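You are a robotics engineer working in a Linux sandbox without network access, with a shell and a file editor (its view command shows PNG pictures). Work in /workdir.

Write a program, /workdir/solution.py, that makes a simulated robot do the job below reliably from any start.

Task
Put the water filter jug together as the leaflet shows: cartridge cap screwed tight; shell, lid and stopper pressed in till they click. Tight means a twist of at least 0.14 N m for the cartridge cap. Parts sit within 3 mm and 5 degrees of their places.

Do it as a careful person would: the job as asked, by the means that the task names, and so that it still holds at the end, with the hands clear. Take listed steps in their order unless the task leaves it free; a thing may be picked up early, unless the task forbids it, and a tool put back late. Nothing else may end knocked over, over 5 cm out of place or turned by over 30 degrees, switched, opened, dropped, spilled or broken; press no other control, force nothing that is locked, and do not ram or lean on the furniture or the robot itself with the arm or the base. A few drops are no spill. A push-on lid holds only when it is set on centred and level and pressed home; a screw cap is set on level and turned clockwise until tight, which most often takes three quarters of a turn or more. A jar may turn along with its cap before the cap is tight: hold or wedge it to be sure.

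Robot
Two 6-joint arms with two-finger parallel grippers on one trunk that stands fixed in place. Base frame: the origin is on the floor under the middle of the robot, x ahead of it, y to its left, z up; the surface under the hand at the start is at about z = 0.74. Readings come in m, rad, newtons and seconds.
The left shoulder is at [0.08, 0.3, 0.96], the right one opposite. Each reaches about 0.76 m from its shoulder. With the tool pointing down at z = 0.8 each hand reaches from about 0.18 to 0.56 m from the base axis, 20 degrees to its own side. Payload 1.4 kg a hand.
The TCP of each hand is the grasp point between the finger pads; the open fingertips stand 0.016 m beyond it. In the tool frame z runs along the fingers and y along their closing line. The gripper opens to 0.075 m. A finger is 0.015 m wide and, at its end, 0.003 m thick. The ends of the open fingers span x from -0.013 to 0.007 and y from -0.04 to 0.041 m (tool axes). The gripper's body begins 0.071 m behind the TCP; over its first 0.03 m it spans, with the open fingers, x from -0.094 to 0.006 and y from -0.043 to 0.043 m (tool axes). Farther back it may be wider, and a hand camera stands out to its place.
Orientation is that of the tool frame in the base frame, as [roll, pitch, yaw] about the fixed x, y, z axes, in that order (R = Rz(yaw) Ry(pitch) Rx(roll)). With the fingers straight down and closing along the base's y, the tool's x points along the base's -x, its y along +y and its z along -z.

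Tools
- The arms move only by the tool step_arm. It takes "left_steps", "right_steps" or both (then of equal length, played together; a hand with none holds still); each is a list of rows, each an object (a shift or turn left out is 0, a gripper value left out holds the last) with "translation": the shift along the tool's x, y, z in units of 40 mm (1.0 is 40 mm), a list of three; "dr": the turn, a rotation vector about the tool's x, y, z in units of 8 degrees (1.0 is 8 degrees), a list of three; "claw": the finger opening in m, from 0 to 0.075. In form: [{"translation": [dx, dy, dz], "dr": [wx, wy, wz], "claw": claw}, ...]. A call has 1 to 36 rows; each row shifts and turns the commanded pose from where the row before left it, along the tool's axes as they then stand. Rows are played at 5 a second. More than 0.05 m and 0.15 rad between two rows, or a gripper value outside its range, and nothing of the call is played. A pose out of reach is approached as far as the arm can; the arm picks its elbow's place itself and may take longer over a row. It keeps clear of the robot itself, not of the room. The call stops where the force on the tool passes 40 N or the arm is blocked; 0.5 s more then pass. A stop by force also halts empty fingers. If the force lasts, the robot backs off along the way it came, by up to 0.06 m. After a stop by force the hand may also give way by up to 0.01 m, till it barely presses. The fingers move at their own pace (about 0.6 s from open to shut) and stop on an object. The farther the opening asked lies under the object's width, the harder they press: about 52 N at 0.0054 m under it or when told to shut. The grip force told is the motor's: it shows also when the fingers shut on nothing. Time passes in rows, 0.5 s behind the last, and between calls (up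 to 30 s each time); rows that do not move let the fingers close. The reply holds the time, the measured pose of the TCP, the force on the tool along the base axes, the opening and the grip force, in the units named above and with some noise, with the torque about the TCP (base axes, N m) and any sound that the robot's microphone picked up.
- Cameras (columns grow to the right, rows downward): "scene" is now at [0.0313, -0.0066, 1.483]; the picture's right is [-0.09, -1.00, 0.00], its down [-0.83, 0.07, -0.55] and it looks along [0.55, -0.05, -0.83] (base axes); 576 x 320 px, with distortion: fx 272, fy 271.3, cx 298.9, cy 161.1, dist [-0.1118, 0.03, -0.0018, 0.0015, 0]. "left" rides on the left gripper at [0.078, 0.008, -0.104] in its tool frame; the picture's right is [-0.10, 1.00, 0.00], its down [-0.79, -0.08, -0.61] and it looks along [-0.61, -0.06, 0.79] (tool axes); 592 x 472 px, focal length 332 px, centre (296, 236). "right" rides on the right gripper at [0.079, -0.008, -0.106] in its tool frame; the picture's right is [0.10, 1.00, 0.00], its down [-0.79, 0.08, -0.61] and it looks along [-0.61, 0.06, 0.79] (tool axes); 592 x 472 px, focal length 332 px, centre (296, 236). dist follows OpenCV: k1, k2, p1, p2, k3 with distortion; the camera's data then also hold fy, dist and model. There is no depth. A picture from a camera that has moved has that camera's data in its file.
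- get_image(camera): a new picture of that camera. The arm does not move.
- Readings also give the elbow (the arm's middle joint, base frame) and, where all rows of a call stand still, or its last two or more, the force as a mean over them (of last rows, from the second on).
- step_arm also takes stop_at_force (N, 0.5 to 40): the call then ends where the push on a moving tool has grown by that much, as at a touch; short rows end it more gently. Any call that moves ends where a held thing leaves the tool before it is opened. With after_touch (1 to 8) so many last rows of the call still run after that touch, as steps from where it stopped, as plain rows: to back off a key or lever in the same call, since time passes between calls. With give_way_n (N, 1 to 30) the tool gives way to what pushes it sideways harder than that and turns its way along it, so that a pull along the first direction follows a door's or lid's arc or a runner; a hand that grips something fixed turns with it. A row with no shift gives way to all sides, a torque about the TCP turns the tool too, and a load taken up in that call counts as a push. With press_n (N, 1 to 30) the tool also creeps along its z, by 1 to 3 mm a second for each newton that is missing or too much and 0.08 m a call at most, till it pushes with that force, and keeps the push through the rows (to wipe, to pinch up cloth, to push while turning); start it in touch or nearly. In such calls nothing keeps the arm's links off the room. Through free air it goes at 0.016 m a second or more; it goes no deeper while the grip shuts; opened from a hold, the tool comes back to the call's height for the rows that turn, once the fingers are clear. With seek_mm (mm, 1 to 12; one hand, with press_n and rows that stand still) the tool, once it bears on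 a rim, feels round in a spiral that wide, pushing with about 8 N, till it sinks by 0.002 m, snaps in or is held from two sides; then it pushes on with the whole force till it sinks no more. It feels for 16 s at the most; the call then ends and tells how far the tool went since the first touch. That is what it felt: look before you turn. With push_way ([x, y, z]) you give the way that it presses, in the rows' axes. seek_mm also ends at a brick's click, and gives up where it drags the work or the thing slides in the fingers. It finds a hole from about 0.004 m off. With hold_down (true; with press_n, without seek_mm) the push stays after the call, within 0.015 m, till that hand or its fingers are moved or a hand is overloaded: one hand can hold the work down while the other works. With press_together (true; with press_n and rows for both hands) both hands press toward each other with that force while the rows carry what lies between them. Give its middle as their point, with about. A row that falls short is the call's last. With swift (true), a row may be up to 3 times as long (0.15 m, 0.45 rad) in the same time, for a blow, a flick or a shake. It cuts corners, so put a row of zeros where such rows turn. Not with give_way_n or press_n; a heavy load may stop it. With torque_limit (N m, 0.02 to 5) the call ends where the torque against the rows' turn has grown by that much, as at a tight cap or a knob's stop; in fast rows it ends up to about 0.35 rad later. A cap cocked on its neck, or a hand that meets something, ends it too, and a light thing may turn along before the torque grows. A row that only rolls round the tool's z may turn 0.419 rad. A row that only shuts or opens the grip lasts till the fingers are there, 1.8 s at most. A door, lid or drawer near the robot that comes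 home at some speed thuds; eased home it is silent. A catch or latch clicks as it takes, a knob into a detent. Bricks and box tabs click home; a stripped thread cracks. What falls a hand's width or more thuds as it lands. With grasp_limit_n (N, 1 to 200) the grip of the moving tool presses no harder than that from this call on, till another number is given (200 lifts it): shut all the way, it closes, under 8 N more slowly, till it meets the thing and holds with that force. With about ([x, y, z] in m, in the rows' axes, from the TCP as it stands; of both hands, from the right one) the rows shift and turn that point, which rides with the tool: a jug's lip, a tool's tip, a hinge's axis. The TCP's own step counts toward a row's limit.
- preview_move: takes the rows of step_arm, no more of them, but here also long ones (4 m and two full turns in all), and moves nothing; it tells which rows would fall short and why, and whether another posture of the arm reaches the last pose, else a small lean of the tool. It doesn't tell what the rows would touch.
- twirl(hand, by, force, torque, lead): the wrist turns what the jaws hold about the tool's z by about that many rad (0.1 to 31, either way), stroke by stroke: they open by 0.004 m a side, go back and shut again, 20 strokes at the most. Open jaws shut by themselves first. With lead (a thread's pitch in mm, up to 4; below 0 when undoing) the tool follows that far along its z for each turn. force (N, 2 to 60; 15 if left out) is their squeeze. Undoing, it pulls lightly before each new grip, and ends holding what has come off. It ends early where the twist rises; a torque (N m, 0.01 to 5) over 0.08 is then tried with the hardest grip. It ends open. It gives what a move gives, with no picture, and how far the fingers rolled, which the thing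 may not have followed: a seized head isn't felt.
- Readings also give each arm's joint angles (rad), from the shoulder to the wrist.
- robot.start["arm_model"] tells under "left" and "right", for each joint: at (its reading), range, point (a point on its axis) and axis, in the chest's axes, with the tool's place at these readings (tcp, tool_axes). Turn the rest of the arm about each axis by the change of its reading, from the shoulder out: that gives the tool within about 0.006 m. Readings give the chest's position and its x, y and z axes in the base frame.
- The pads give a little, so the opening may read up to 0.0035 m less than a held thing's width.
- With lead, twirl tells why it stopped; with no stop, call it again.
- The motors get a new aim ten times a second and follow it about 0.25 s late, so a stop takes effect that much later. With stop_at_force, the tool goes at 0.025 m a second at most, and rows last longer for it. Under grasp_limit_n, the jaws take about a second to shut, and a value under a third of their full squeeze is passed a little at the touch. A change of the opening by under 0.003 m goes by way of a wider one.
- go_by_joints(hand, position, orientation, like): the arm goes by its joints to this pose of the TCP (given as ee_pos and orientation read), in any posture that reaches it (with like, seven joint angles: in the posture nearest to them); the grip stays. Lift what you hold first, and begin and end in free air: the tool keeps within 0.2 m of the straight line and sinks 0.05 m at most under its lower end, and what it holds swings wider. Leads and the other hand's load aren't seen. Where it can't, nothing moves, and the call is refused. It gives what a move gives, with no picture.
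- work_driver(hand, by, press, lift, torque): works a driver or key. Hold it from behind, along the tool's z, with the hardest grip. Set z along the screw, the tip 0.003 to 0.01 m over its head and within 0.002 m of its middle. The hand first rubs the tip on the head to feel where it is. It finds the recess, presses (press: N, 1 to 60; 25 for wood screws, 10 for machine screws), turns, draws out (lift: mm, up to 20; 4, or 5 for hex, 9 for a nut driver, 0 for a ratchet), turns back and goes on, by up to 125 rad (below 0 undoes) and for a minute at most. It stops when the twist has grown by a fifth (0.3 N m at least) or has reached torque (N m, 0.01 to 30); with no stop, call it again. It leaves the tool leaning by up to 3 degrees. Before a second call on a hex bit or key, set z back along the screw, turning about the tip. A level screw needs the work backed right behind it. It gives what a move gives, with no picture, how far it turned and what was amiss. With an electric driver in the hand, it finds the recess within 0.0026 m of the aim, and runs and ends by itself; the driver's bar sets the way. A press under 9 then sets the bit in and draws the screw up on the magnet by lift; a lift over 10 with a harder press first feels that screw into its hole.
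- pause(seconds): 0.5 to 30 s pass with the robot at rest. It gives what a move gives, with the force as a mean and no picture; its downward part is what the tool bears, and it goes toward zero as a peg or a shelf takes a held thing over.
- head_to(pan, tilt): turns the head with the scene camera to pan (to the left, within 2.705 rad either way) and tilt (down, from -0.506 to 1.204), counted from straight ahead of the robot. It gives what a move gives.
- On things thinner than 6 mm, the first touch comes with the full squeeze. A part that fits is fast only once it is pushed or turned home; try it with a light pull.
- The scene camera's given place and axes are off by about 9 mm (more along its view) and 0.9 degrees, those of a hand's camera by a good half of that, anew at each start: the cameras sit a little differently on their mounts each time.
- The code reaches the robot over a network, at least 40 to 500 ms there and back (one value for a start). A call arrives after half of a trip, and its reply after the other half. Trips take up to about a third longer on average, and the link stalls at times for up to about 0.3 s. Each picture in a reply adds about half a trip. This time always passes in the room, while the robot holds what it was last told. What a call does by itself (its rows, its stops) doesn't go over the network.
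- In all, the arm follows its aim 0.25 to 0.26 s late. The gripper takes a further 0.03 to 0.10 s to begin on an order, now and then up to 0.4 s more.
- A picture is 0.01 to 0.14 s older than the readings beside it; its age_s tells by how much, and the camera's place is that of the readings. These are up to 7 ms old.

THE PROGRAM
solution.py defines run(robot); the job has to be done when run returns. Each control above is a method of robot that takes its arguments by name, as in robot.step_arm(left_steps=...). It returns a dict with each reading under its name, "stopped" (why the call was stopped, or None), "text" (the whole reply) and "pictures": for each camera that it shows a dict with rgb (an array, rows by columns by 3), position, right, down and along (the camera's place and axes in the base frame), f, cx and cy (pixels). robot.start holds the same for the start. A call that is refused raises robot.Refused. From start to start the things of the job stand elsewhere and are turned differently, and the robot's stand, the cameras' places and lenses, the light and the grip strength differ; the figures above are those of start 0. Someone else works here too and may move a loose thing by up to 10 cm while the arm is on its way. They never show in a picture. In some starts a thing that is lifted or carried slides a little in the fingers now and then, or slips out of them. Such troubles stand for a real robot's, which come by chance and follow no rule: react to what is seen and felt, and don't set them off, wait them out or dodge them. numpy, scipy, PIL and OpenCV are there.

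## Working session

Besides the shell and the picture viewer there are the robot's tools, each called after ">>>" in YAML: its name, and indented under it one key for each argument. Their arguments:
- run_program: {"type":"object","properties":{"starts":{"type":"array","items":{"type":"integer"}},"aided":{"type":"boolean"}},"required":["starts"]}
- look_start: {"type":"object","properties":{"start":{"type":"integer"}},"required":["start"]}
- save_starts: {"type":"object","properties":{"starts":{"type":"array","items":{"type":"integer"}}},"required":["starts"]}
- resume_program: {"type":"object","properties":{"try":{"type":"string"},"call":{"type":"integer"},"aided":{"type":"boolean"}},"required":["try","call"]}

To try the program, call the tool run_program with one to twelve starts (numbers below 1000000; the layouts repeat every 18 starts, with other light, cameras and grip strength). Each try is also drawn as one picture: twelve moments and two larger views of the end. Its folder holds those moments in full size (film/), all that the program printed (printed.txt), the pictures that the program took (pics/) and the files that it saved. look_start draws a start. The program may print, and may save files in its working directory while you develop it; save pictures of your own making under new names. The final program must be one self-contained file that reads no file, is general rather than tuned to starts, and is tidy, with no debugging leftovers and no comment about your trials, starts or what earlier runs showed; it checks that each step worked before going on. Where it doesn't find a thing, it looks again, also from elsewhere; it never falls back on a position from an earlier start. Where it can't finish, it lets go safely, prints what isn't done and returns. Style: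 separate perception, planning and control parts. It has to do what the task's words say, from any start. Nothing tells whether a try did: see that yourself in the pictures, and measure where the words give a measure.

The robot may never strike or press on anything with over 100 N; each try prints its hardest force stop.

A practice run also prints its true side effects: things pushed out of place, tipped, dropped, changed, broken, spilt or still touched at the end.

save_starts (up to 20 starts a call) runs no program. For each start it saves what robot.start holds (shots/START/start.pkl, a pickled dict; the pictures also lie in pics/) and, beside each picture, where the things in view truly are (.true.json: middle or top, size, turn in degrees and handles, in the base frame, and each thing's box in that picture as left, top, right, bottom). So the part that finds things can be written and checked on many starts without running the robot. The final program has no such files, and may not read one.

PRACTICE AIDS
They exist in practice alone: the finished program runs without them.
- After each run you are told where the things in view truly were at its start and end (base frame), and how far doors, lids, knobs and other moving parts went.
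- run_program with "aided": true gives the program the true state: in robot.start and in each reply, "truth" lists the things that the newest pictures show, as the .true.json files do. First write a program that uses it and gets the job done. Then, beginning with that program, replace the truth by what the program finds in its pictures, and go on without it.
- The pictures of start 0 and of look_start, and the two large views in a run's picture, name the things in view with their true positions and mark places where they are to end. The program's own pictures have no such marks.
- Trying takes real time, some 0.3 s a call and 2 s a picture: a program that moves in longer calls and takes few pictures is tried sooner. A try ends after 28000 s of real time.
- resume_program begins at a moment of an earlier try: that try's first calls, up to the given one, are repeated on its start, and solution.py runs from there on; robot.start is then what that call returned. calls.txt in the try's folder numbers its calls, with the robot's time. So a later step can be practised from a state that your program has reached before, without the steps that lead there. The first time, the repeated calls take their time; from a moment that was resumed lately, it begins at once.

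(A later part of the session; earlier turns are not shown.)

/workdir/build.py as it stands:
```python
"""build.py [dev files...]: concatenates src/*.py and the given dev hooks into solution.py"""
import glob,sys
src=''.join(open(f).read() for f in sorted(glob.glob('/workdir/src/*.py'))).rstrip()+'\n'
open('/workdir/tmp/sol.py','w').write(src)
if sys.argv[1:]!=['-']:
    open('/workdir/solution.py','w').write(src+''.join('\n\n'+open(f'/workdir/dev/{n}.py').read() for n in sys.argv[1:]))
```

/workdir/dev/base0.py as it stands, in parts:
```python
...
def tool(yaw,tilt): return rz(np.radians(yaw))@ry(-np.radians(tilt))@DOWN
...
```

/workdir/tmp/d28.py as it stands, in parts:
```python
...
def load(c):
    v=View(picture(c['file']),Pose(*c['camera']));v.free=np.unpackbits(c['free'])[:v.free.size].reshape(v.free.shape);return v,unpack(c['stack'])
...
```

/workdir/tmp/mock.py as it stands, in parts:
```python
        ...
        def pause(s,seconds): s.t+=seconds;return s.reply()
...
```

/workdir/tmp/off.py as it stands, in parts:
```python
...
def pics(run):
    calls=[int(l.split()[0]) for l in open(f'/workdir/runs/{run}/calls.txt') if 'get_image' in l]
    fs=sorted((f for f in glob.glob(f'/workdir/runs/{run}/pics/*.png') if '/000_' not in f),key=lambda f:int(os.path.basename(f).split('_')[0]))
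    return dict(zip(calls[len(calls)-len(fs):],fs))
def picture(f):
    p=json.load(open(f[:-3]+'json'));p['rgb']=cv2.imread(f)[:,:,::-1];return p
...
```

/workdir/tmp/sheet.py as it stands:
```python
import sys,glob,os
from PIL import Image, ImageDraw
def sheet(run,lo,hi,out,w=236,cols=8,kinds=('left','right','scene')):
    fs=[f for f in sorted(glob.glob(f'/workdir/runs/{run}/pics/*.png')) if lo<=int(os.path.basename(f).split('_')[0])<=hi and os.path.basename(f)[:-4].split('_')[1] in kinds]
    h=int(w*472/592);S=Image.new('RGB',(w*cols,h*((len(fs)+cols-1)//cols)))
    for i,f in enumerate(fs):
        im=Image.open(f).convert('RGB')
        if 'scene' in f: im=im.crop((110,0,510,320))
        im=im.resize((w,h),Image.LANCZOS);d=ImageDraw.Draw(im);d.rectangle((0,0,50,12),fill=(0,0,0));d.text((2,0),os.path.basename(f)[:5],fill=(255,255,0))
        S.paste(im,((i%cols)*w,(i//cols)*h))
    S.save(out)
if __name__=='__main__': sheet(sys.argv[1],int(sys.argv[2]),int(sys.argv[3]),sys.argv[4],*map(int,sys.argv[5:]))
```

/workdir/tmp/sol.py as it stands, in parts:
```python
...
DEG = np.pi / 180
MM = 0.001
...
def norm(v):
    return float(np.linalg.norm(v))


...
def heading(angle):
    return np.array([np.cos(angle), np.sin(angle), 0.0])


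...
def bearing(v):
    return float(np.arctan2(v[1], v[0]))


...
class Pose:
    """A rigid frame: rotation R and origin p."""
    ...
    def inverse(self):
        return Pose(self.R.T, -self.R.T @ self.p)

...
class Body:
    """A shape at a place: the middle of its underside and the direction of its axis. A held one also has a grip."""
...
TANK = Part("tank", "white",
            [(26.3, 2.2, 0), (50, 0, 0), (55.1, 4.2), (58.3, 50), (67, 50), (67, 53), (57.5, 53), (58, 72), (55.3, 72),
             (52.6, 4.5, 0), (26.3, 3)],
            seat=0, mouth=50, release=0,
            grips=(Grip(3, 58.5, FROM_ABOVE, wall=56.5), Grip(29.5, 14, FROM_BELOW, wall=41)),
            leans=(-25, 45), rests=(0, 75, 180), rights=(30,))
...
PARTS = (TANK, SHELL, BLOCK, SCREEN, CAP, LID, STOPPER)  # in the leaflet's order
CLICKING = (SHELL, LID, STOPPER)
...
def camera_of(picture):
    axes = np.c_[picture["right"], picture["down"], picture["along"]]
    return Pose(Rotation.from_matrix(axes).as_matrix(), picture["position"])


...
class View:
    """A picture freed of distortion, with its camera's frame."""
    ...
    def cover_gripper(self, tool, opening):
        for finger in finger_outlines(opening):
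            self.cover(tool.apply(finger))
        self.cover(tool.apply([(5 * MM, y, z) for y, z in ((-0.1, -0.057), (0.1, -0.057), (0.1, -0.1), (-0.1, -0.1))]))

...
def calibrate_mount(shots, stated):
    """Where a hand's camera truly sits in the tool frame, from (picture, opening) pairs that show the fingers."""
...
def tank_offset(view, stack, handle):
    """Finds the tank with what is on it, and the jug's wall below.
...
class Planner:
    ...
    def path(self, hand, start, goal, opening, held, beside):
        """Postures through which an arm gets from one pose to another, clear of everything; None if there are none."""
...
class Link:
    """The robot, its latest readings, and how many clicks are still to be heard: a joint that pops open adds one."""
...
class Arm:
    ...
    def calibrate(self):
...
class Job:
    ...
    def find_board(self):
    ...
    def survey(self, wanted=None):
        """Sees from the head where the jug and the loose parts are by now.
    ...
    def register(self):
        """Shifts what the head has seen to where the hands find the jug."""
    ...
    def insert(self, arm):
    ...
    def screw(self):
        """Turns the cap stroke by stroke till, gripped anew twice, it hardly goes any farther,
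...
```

View /workdir/tmp/sA.png

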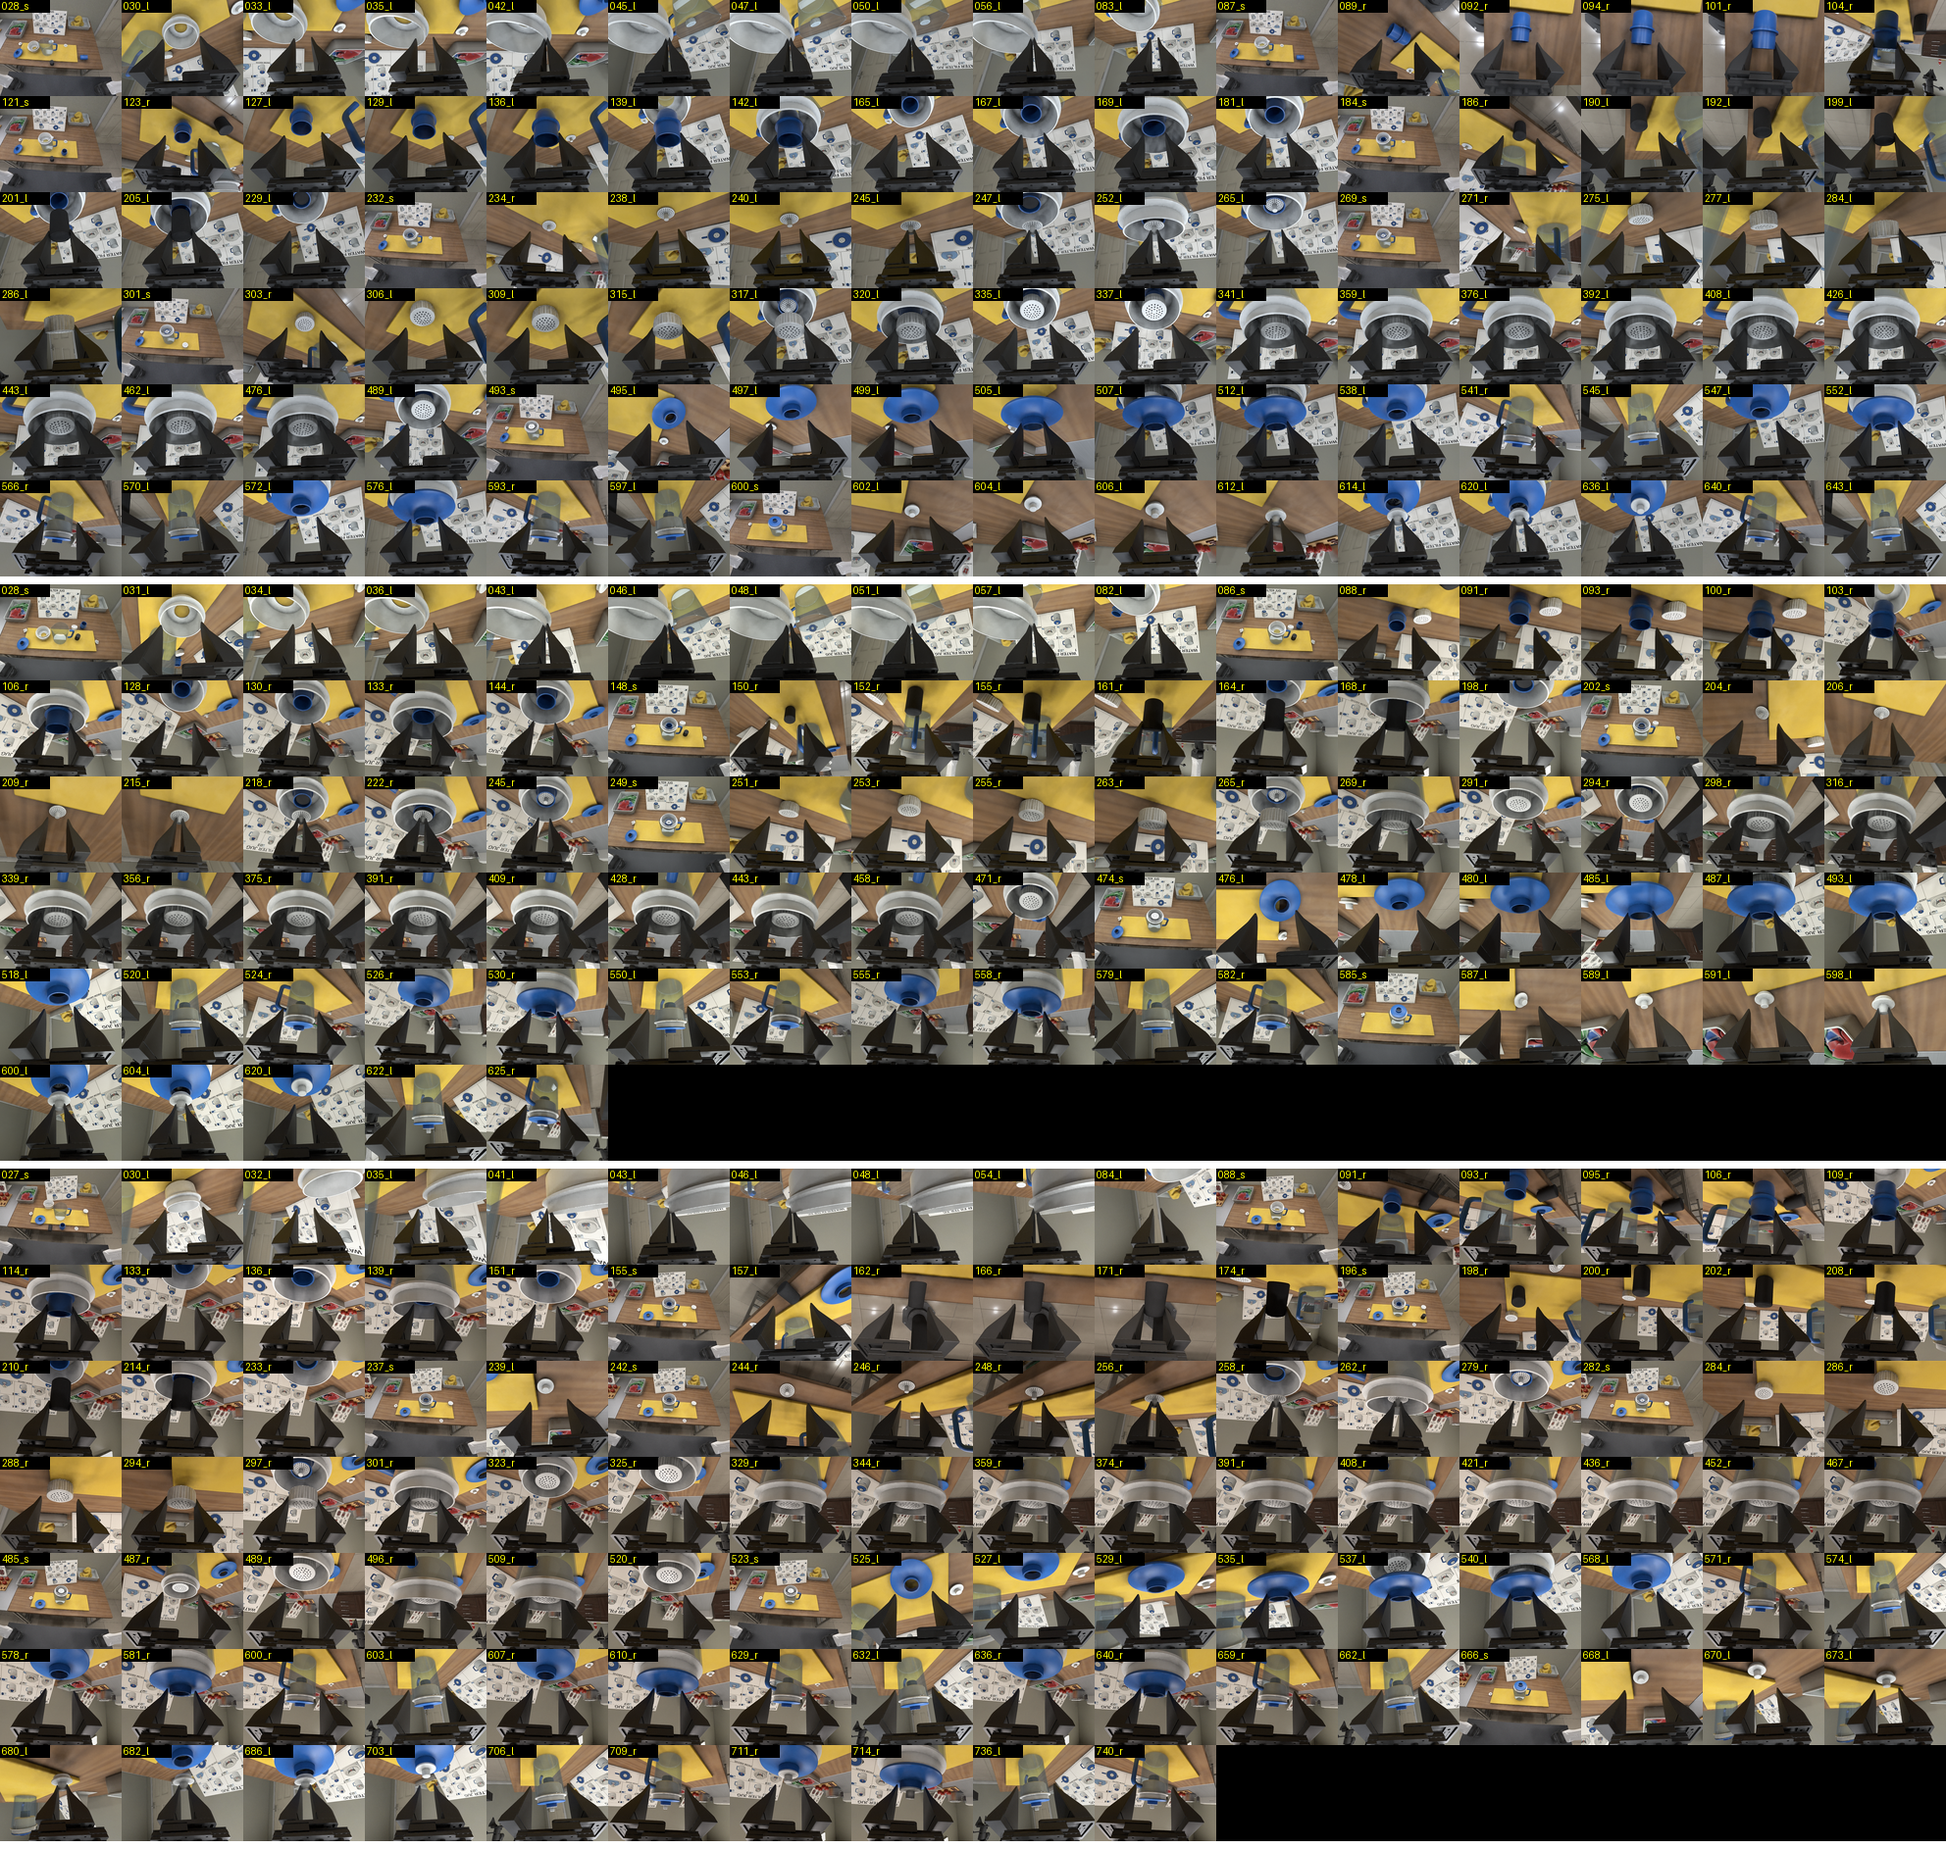

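View /workdir/tmp/sB.png

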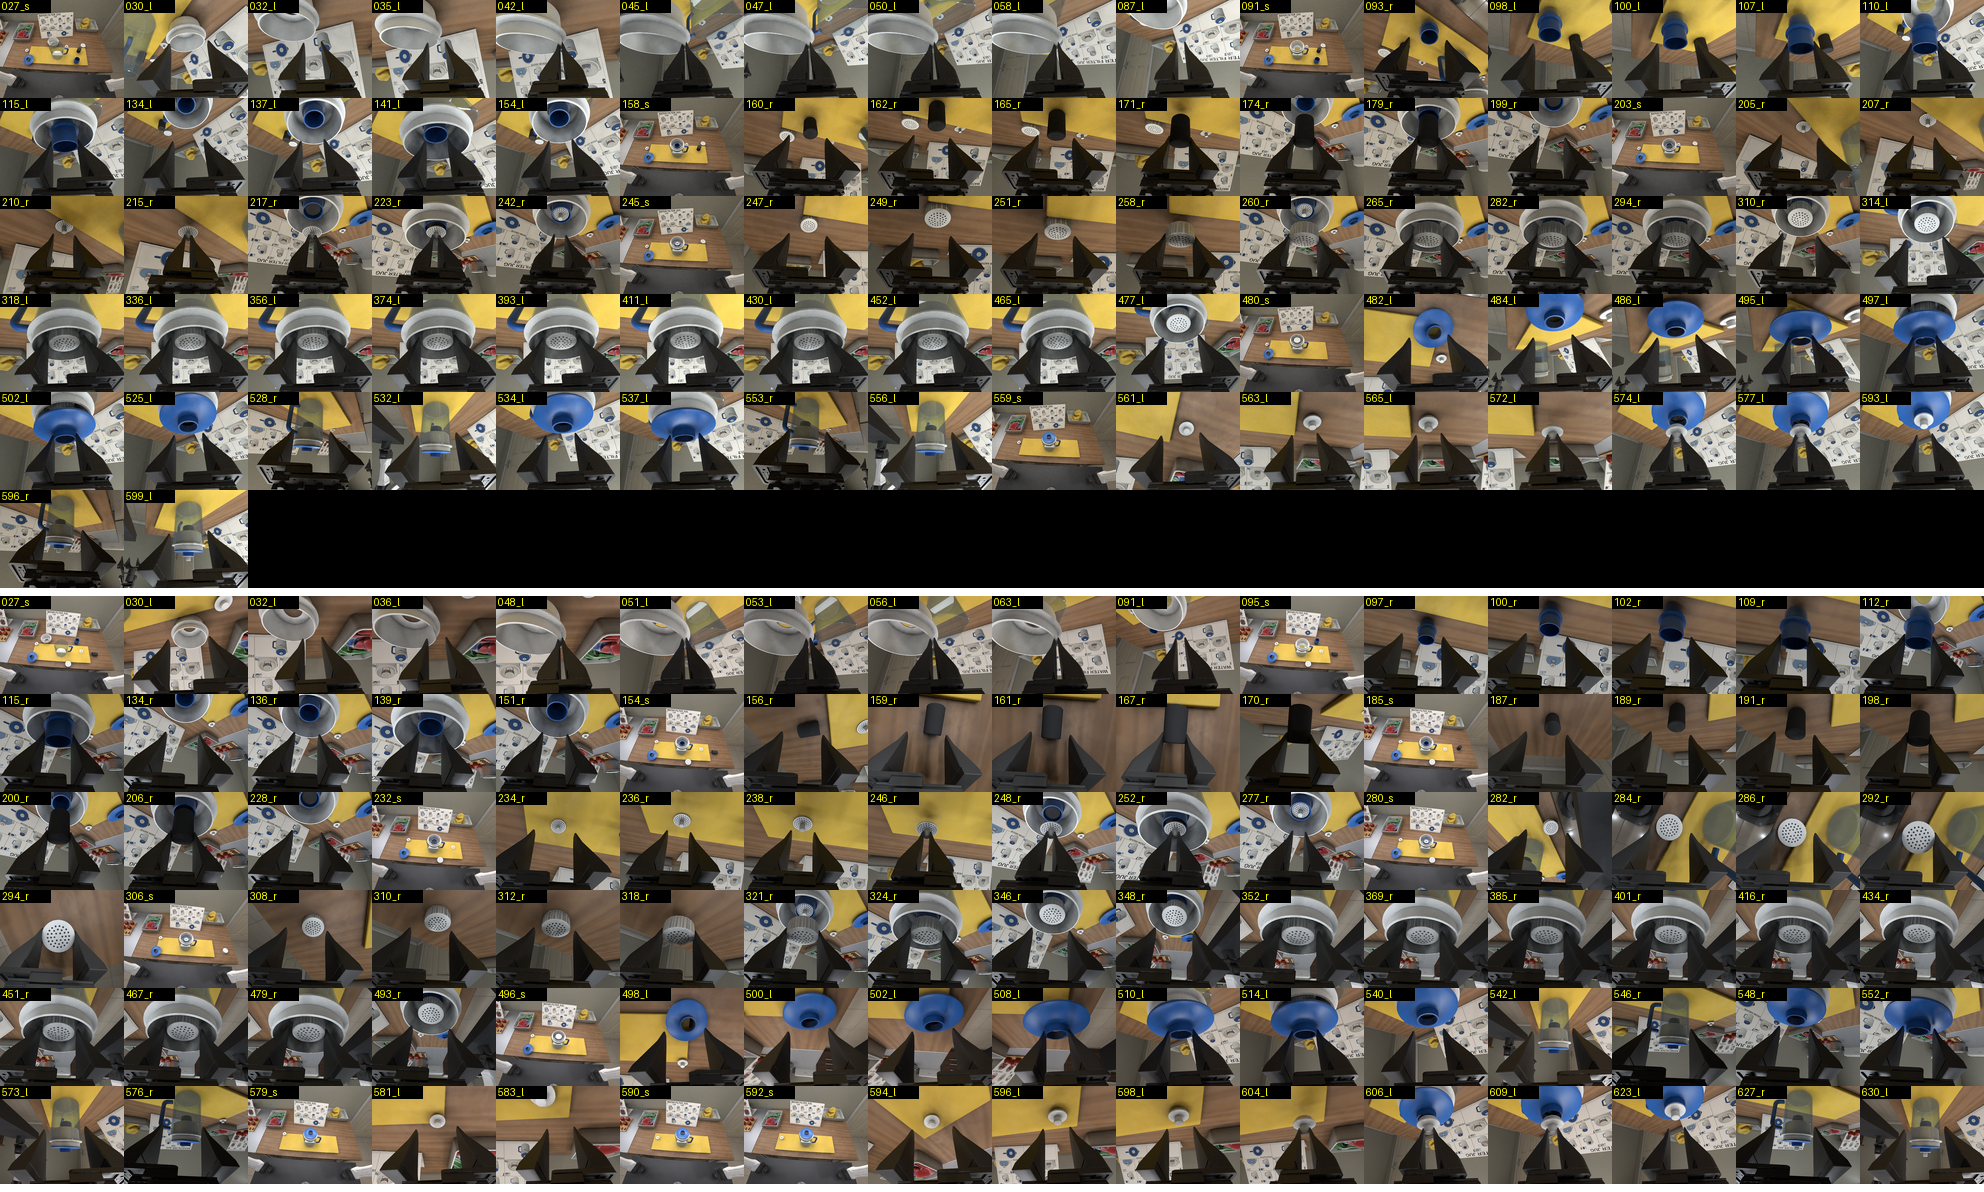

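View /workdir/tmp/sC.png

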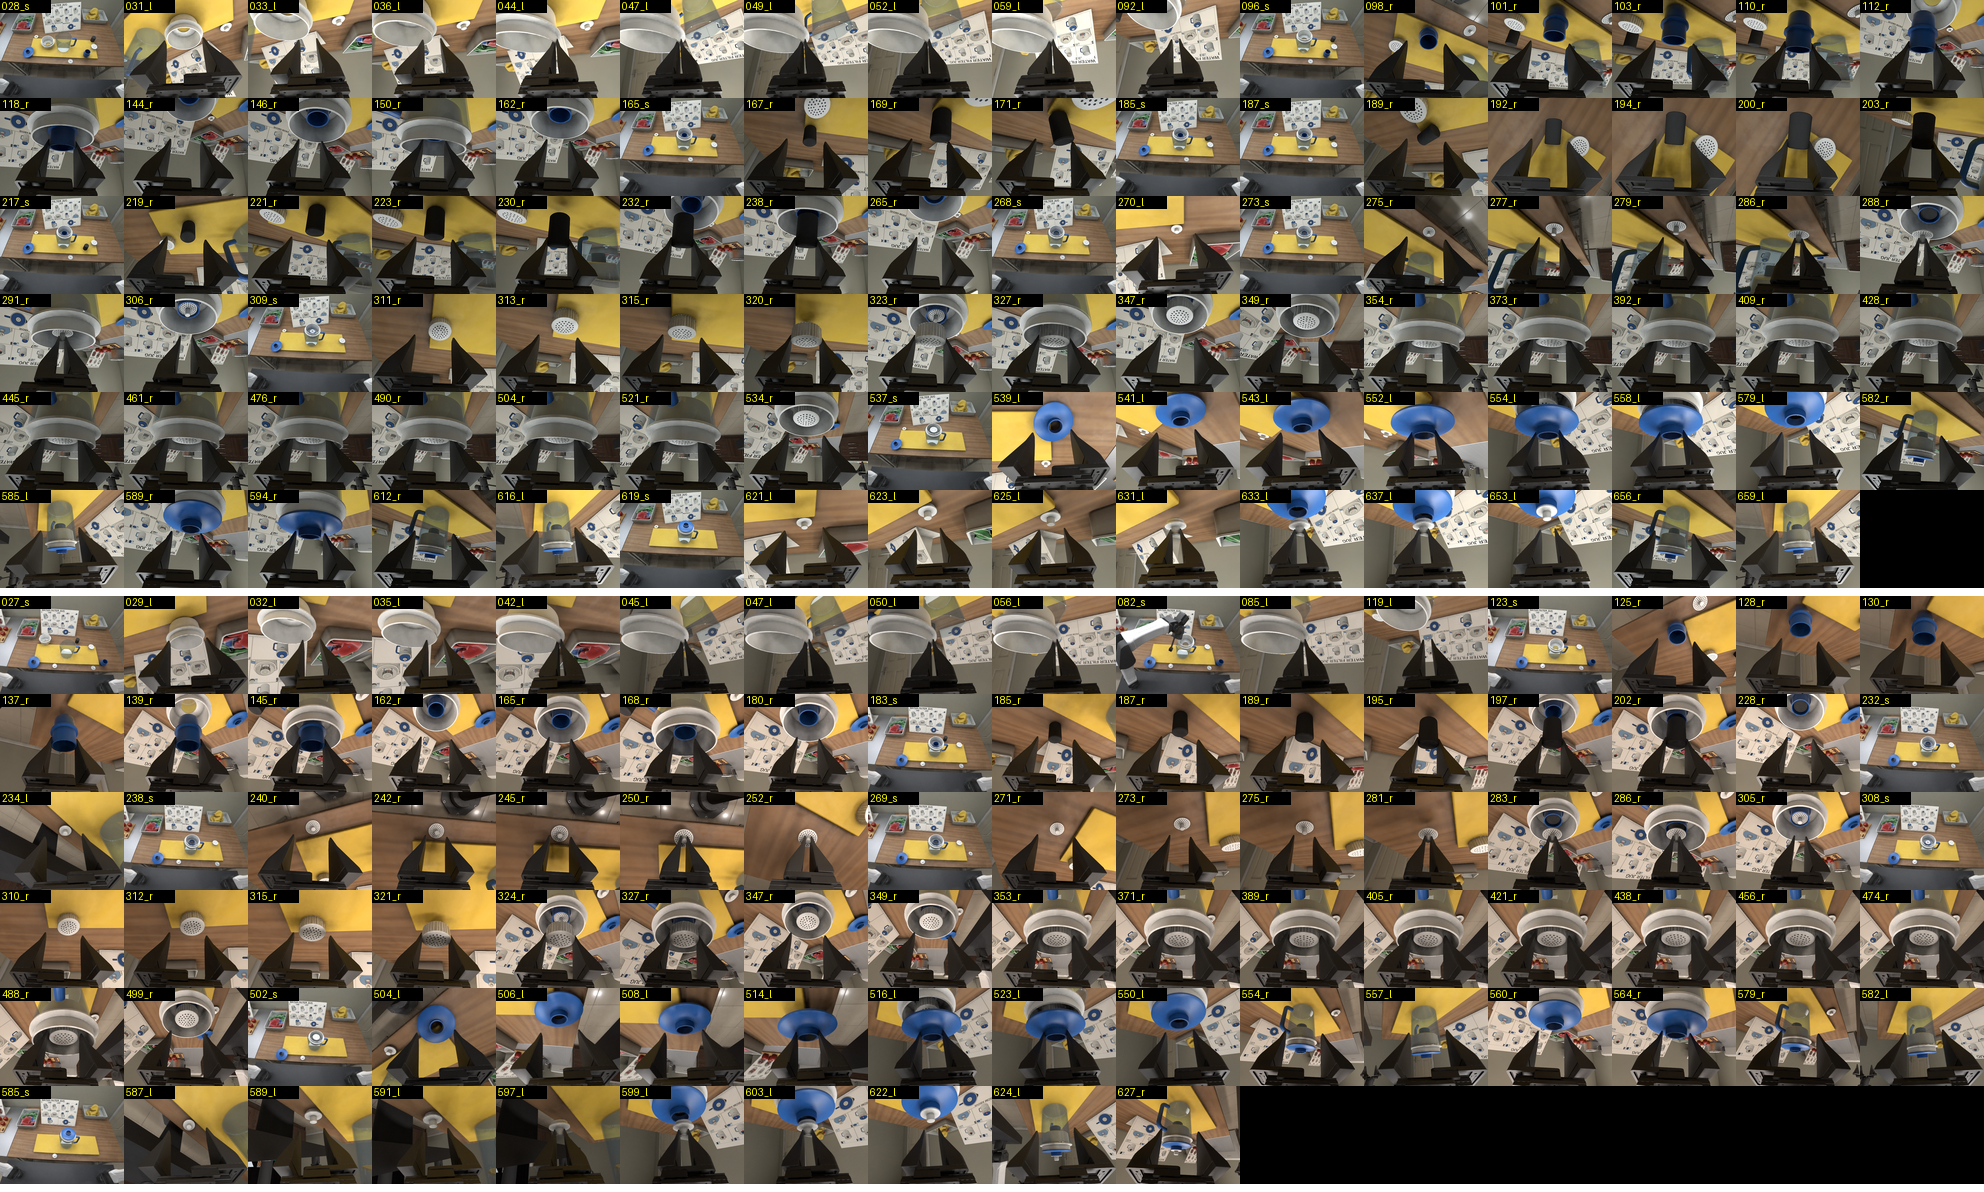

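```bash
cd /workdir; python tmp/sheet.py 034_start210 167 189 tmp/z.png 440 4 ; python - <<'E'
import sys;sys.path.insert(0,'/workdir/tmp')
from sheet import sheet
sheet('034_start210',167,189,'/workdir/tmp/z.png',450,4,('right',))
E
cat > tmp/o4.py <<'E'
from off import *
cv2.setNumThreads(1)
END={200:(443,140),201:(396,-9),202:(394,89),203:(395,36),204:(487,148),205:(489,93),206:(498,-11),207:(433,101),208:(394,39),209:(392,-15),210:(481,-24),211:(393,-59)}
st=pickle.load(open('/workdir/runs/033_start158/states.pkl','rb'));st=next(iter(st.values()))
for n,xy in END.items():
    fs=list(pics(f'034_start{n}').values());N=[];O=[];M=[]
    for f in fs[-2:]:
        hand=f[:-4].split('_')[-1];stated=Pose(*st['arms'][hand][2])
        first=[g for g in fs if hand in os.path.basename(g)][:2]
        _,mount=calibrate_mount([(picture(g),o) for g,o in zip(first,(.035,.075))],stated)
        p=picture(f);tool=camera_of(p)@stated.inverse();v=View(p,tool@mount);v.cover_gripper(tool,.075)
        stack=[Body(q,np.r_[np.array(xy)*MM,.876+q.seat]) for q in (TANK,*CLICKING)]
        m,o=tank_offset(v,stack,heading(-94*DEG));N.append(heading(bearing(stack[0].foot-v.camera.p)+np.pi/2));O.append(o@N[-1]);M.append(round(m,2))
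    o=np.linalg.lstsq(N,O,rcond=.3)[0]*1000+[0,-.34,0];print(n,M,o[:2],round(norm(o),1))
E
cd tmp; python o4.py
```

```text
200 [0.53, 0.61] [ 0.9 -1.2] 1.5
201 [0.57, 0.51] [ 0.3 -1.6] 1.6
202 [0.48, 0.52] [ 1.4 -1.1] 1.8
203 [0.5, 0.48] [0.1 0.8] 0.8
204 [0.43, 0.48] [-0.2 -0.3] 0.4
205 [0.46, 0.54] [ 0.4 -1.7] 1.7
206 [0.56, 0.52] [ 0.7 -1.9] 2.0
207 [0.45, 0.48] [-0.5 -0.2] 0.6
208 [0.56, 0.53] [-0.3 -0.9] 0.9
209 [0.48, 0.55] [ 0.5 -0.1] 0.5
210 [0.5, 0.55] [ 1.  -1.6] 1.9
211 [0.52, 0.53] [ 0.4 -0.7] 0.8
```

View /workdir/tmp/z.png

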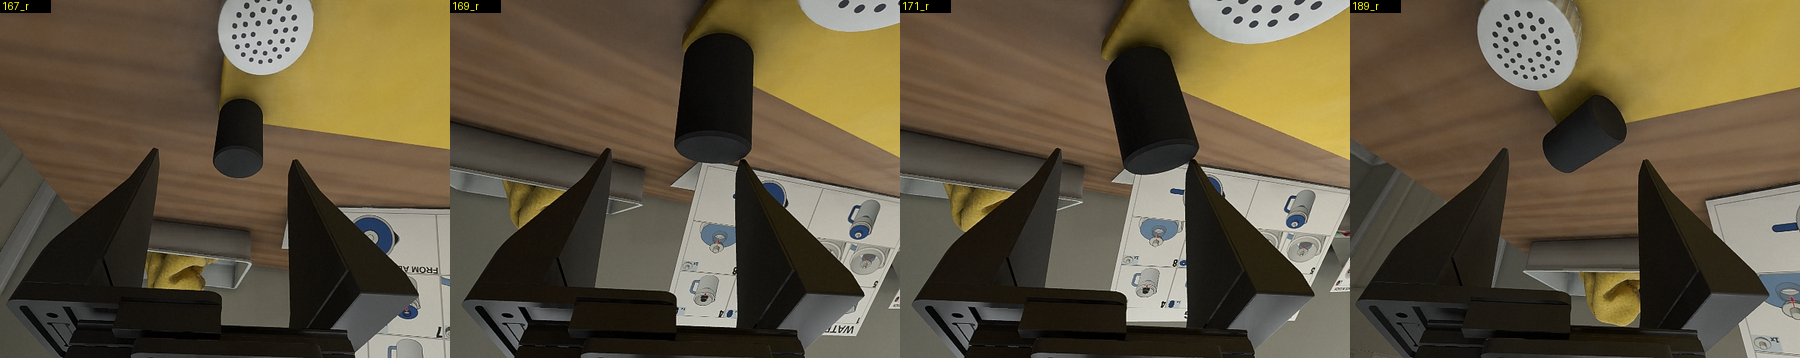

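```bash
cd /workdir; cat > dev/capprobe.py <<'E'
cv2.setNumThreads(1)
def run(robot):
    _call=Link.call
    def call(self,tool,**kw):
        r=_call(self,tool,**kw)
        if tool=='get_image':
            T={t['name']:t for t in r.get('truth',[])}
            if 'cartridge cap' in T and 'cartridge shell' in T:
                print('cap-shell',(T['cartridge cap']['yaw']-T['cartridge shell']['yaw'])%360,'z',T['cartridge cap']['centre'][2],end=' | ')
        elif 'torque_limit' in kw:
            hand='left' if 'left_steps' in kw else 'right'
            print('twist',r[hand+'_wrist_torque'][2],str(r['stopped'])[:70],end=' | ')
        return r
    Link.call=call
    robot.start={**robot.start,**robot.pause(seconds=.5)}
    job=Job(robot)
    try:
        for arm in job.arms.values(): arm.calibrate()
        job.scene=job.find_board();job.planner=Planner(job.scene)
        job.scene.inserted=list(PARTS[:5]);job.survey();job.register();job.screw()
    except Exception as e:
        import traceback;print(traceback.format_exc()[-500:])
E
python build.py capprobe; cd tmp; python -c "
from off import *
for n,k in ((206,'523_s'),(207,'627_s'),(210,'537_s')): print(n,[c for c,f in pics(f'034_start{n}').items() if k in f])"
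```

```text
206 [480]
207 [578]
210 [491]
```

>>> resume_program:
  try: "034_start206"
  call: 480
  aided: true

```text
start 206: the program ran to its end; ended at 801 s after 74 calls; force stops 0; side effects: none; picture: runs/041_start206/film.png
truly, at the start (base frame, m): filter tank middle [0.642, 0.142, 0.785], turned -3.0 degrees; carbon block middle [0.33, 0.087, 0.761], turned -91.0 degrees; filter screen middle [0.354, -0.195, 0.75], turned 138.0 degrees; cartridge shell middle [0.35, -0.039, 0.777], turned -169.0 degrees; cartridge cap middle [0.578, -0.317, 0.769], turned 78.0 degrees; tank lid middle [0.424, 0.212, 0.77], turned 176.0 degrees; filler stopper middle [0.508, 0.347, 0.754], turned 50.0 degrees; filter jug middle [0.492, -0.035, 0.841], turned -90.0 degrees; filter board middle [0.492, -0.01, 0.748], turned -90.0 degrees; red napkin middle [0.753, 0.462, 0.775], its own corners [[0.711, 0.451, 0.753], [0.802, 0.397, 0.746], [0.88, 0.463, 0.763], [0.707, 0.568, 0.745]], 40% lying open
truly, at the end (base frame, m): filter tank middle [0.506, -0.007, 0.912], turned -61.0 degrees; cartridge shell middle [0.506, -0.007, 0.88], turned 115.0 degrees; cartridge cap middle [0.506, -0.007, 0.92], turned -138.0 degrees; tank lid middle [0.424, 0.212, 0.77], turned 176.0 degrees; filler stopper middle [0.508, 0.347, 0.754], turned 50.0 degrees; filter jug middle [0.499, -0.029, 0.841], turned -111.0 degrees; filter board middle [0.492, -0.01, 0.748], turned -90.0 degrees; filter leaflet middle [0.874, -0.005, 0.873], turned -77.0 degrees
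cap-shell 106.0 z 0.92 | cap-shell 106.0 z 0.92 | cap-shell 106.0 z 0.92 | cap-shell 106.0 z 0.92 | twist 0.02 stopped in row 4 (right hand): the torque grew by the amount asked; th | cap-shell 107.0 z 0.92 | twist 0.19 None | twist 0.01 stopped in row 3 (right hand): the torque grew by the amount asked; th | cap-shell 106.0 z 0.92 | twist 0.03 stopped in row 3 (right hand): the torque grew by the amount asked; th | cap-shell 106.0 z 0.92 | twist 0.05 stopped in row 3 (right hand): the torque grew by the amount asked; th | cap-shell 107.0 z 0.92 |
```

>>> resume_program:
  try: "034_start207"
  call: 578
  aided: true

```text
start 207: the program ran to its end; ended at 1007 s after 45 calls; force stops 0; side effects: none; picture: runs/042_start207/film.png
truly, at the start (base frame, m): filter tank middle [0.472, 0.245, 0.792], turned -90.0 degrees; carbon block middle [0.285, -0.006, 0.761], turned 88.0 degrees; filter screen middle [0.461, -0.276, 0.75], turned -151.0 degrees; cartridge shell middle [0.594, -0.125, 0.777], turned -166.0 degrees; cartridge cap middle [0.35, -0.171, 0.769], turned -7.0 degrees; tank lid middle [0.388, 0.43, 0.768], turned -92.0 degrees; filler stopper middle [0.303, 0.141, 0.754], turned -178.0 degrees; filter jug middle [0.442, 0.065, 0.841], turned -90.0 degrees; filter board middle [0.442, 0.09, 0.748], turned -90.0 degrees; filter leaflet middle [0.786, 0.2, 0.873], turned -70.0 degrees; red napkin middle [0.703, 0.562, 0.775], its own corners [[0.661, 0.551, 0.753], [0.752, 0.497, 0.746], [0.83, 0.563, 0.763], [0.657, 0.668, 0.745]], 40% lying open
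truly, at the end (base frame, m): filter tank middle [0.436, 0.104, 0.912], turned -106.0 degrees; cartridge shell middle [0.436, 0.104, 0.88], turned -89.0 degrees; cartridge cap middle [0.436, 0.104, 0.92], turned -175.0 degrees; tank lid middle [0.388, 0.431, 0.768], turned -92.0 degrees; filler stopper middle [0.303, 0.141, 0.754], turned -178.0 degrees; filter jug middle [0.429, 0.08, 0.841], turned -102.0 degrees; filter board middle [0.442, 0.09, 0.748], turned -90.0 degrees; filter leaflet middle [0.786, 0.2, 0.873], turned -70.0 degrees
cap-shell 273.0 z 0.92 | cap-shell 273.0 z 0.92 | cap-shell 273.0 z 0.92 | cap-shell 273.0 z 0.92 | twist -0.02 stopped in row 3 (left hand): the torque grew by the amount asked; the | cap-shell 274.0 z 0.92 | twist -0.05 stopped in row 3 (left hand): the torque grew by the amount asked; the | cap-shell 274.0 z 0.92 |
```

>>> resume_program:
  try: "034_start210"
  call: 491
  aided: true

```text
start 210: the program ran to its end; ended at 873 s after 50 calls; force stops 0; side effects: none; picture: runs/043_start210/film.png
truly, at the start (base frame, m): filter tank middle [0.522, 0.145, 0.792], turned -90.0 degrees; carbon block middle [0.593, -0.317, 0.787], turned -113.0 degrees; filter screen middle [0.351, -0.08, 0.75], turned -127.0 degrees; cartridge shell middle [0.411, -0.223, 0.793], turned -4.0 degrees; cartridge cap middle [0.503, -0.315, 0.769], turned -135.0 degrees; tank lid middle [0.42, 0.332, 0.765], turned -64.0 degrees; filler stopper middle [0.627, 0.291, 0.754], turned 37.0 degrees; filter jug middle [0.492, -0.035, 0.841], turned -90.0 degrees; filter board middle [0.492, -0.01, 0.748], turned -90.0 degrees; red napkin middle [0.753, 0.462, 0.775], its own corners [[0.711, 0.451, 0.753],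 [0.802, 0.397, 0.746], [0.88, 0.463, 0.763], [0.707, 0.568, 0.745]], 40% lying open
truly, at the end (base frame, m): filter tank middle [0.476, -0.023, 0.912], turned -94.0 degrees; cartridge shell middle [0.476, -0.023, 0.88], turned -10.0 degrees; cartridge cap middle [0.476, -0.023, 0.92], turned 63.0 degrees; tank lid middle [0.419, 0.332, 0.765], turned -64.0 degrees; filler stopper middle [0.627, 0.291, 0.754], turned 37.0 degrees; filter jug middle [0.473, -0.046, 0.841], turned -103.0 degrees; filter board middle [0.492, -0.01, 0.748], turned -90.0 degrees; filter leaflet middle [0.821, 0.015, 0.873], turned -78.0 degrees
cap-shell 73.0 z 0.92 | cap-shell 73.0 z 0.92 | cap-shell 73.0 z 0.92 | cap-shell 73.0 z 0.92 | cap-shell 73.0 z 0.92 | cap-shell 73.0 z 0.92 | twist 0.03 stopped in row 3 (right hand): the torque grew by the amount asked; th | cap-shell 73.0 z 0.92 | twist 0.07 stopped in row 2 (right hand): the torque grew by the amount asked; th | cap-shell 73.0 z 0.92 |
```

```bash
cd /workdir; python build.py; md5sum solution.py runs/034_start200/solution.py
```

```text
49d42ae87002a8c0e1c379970ecdf2e0  solution.py
49d42ae87002a8c0e1c379970ecdf2e0  runs/034_start200/solution.py
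```

```bash
cd /workdir; md5sum solution.py runs/034_start2*/solution.py | awk '{print $1}' | uniq -c; python -c "import solution; print(callable(solution.run))"; grep -n -i "truth\|open(\|pickle\|imwrite" solution.py; tail -3 solution.py
```

```text
     13 49d42ae87002a8c0e1c379970ecdf2e0
True

def run(robot):
    Job(robot).run()
```

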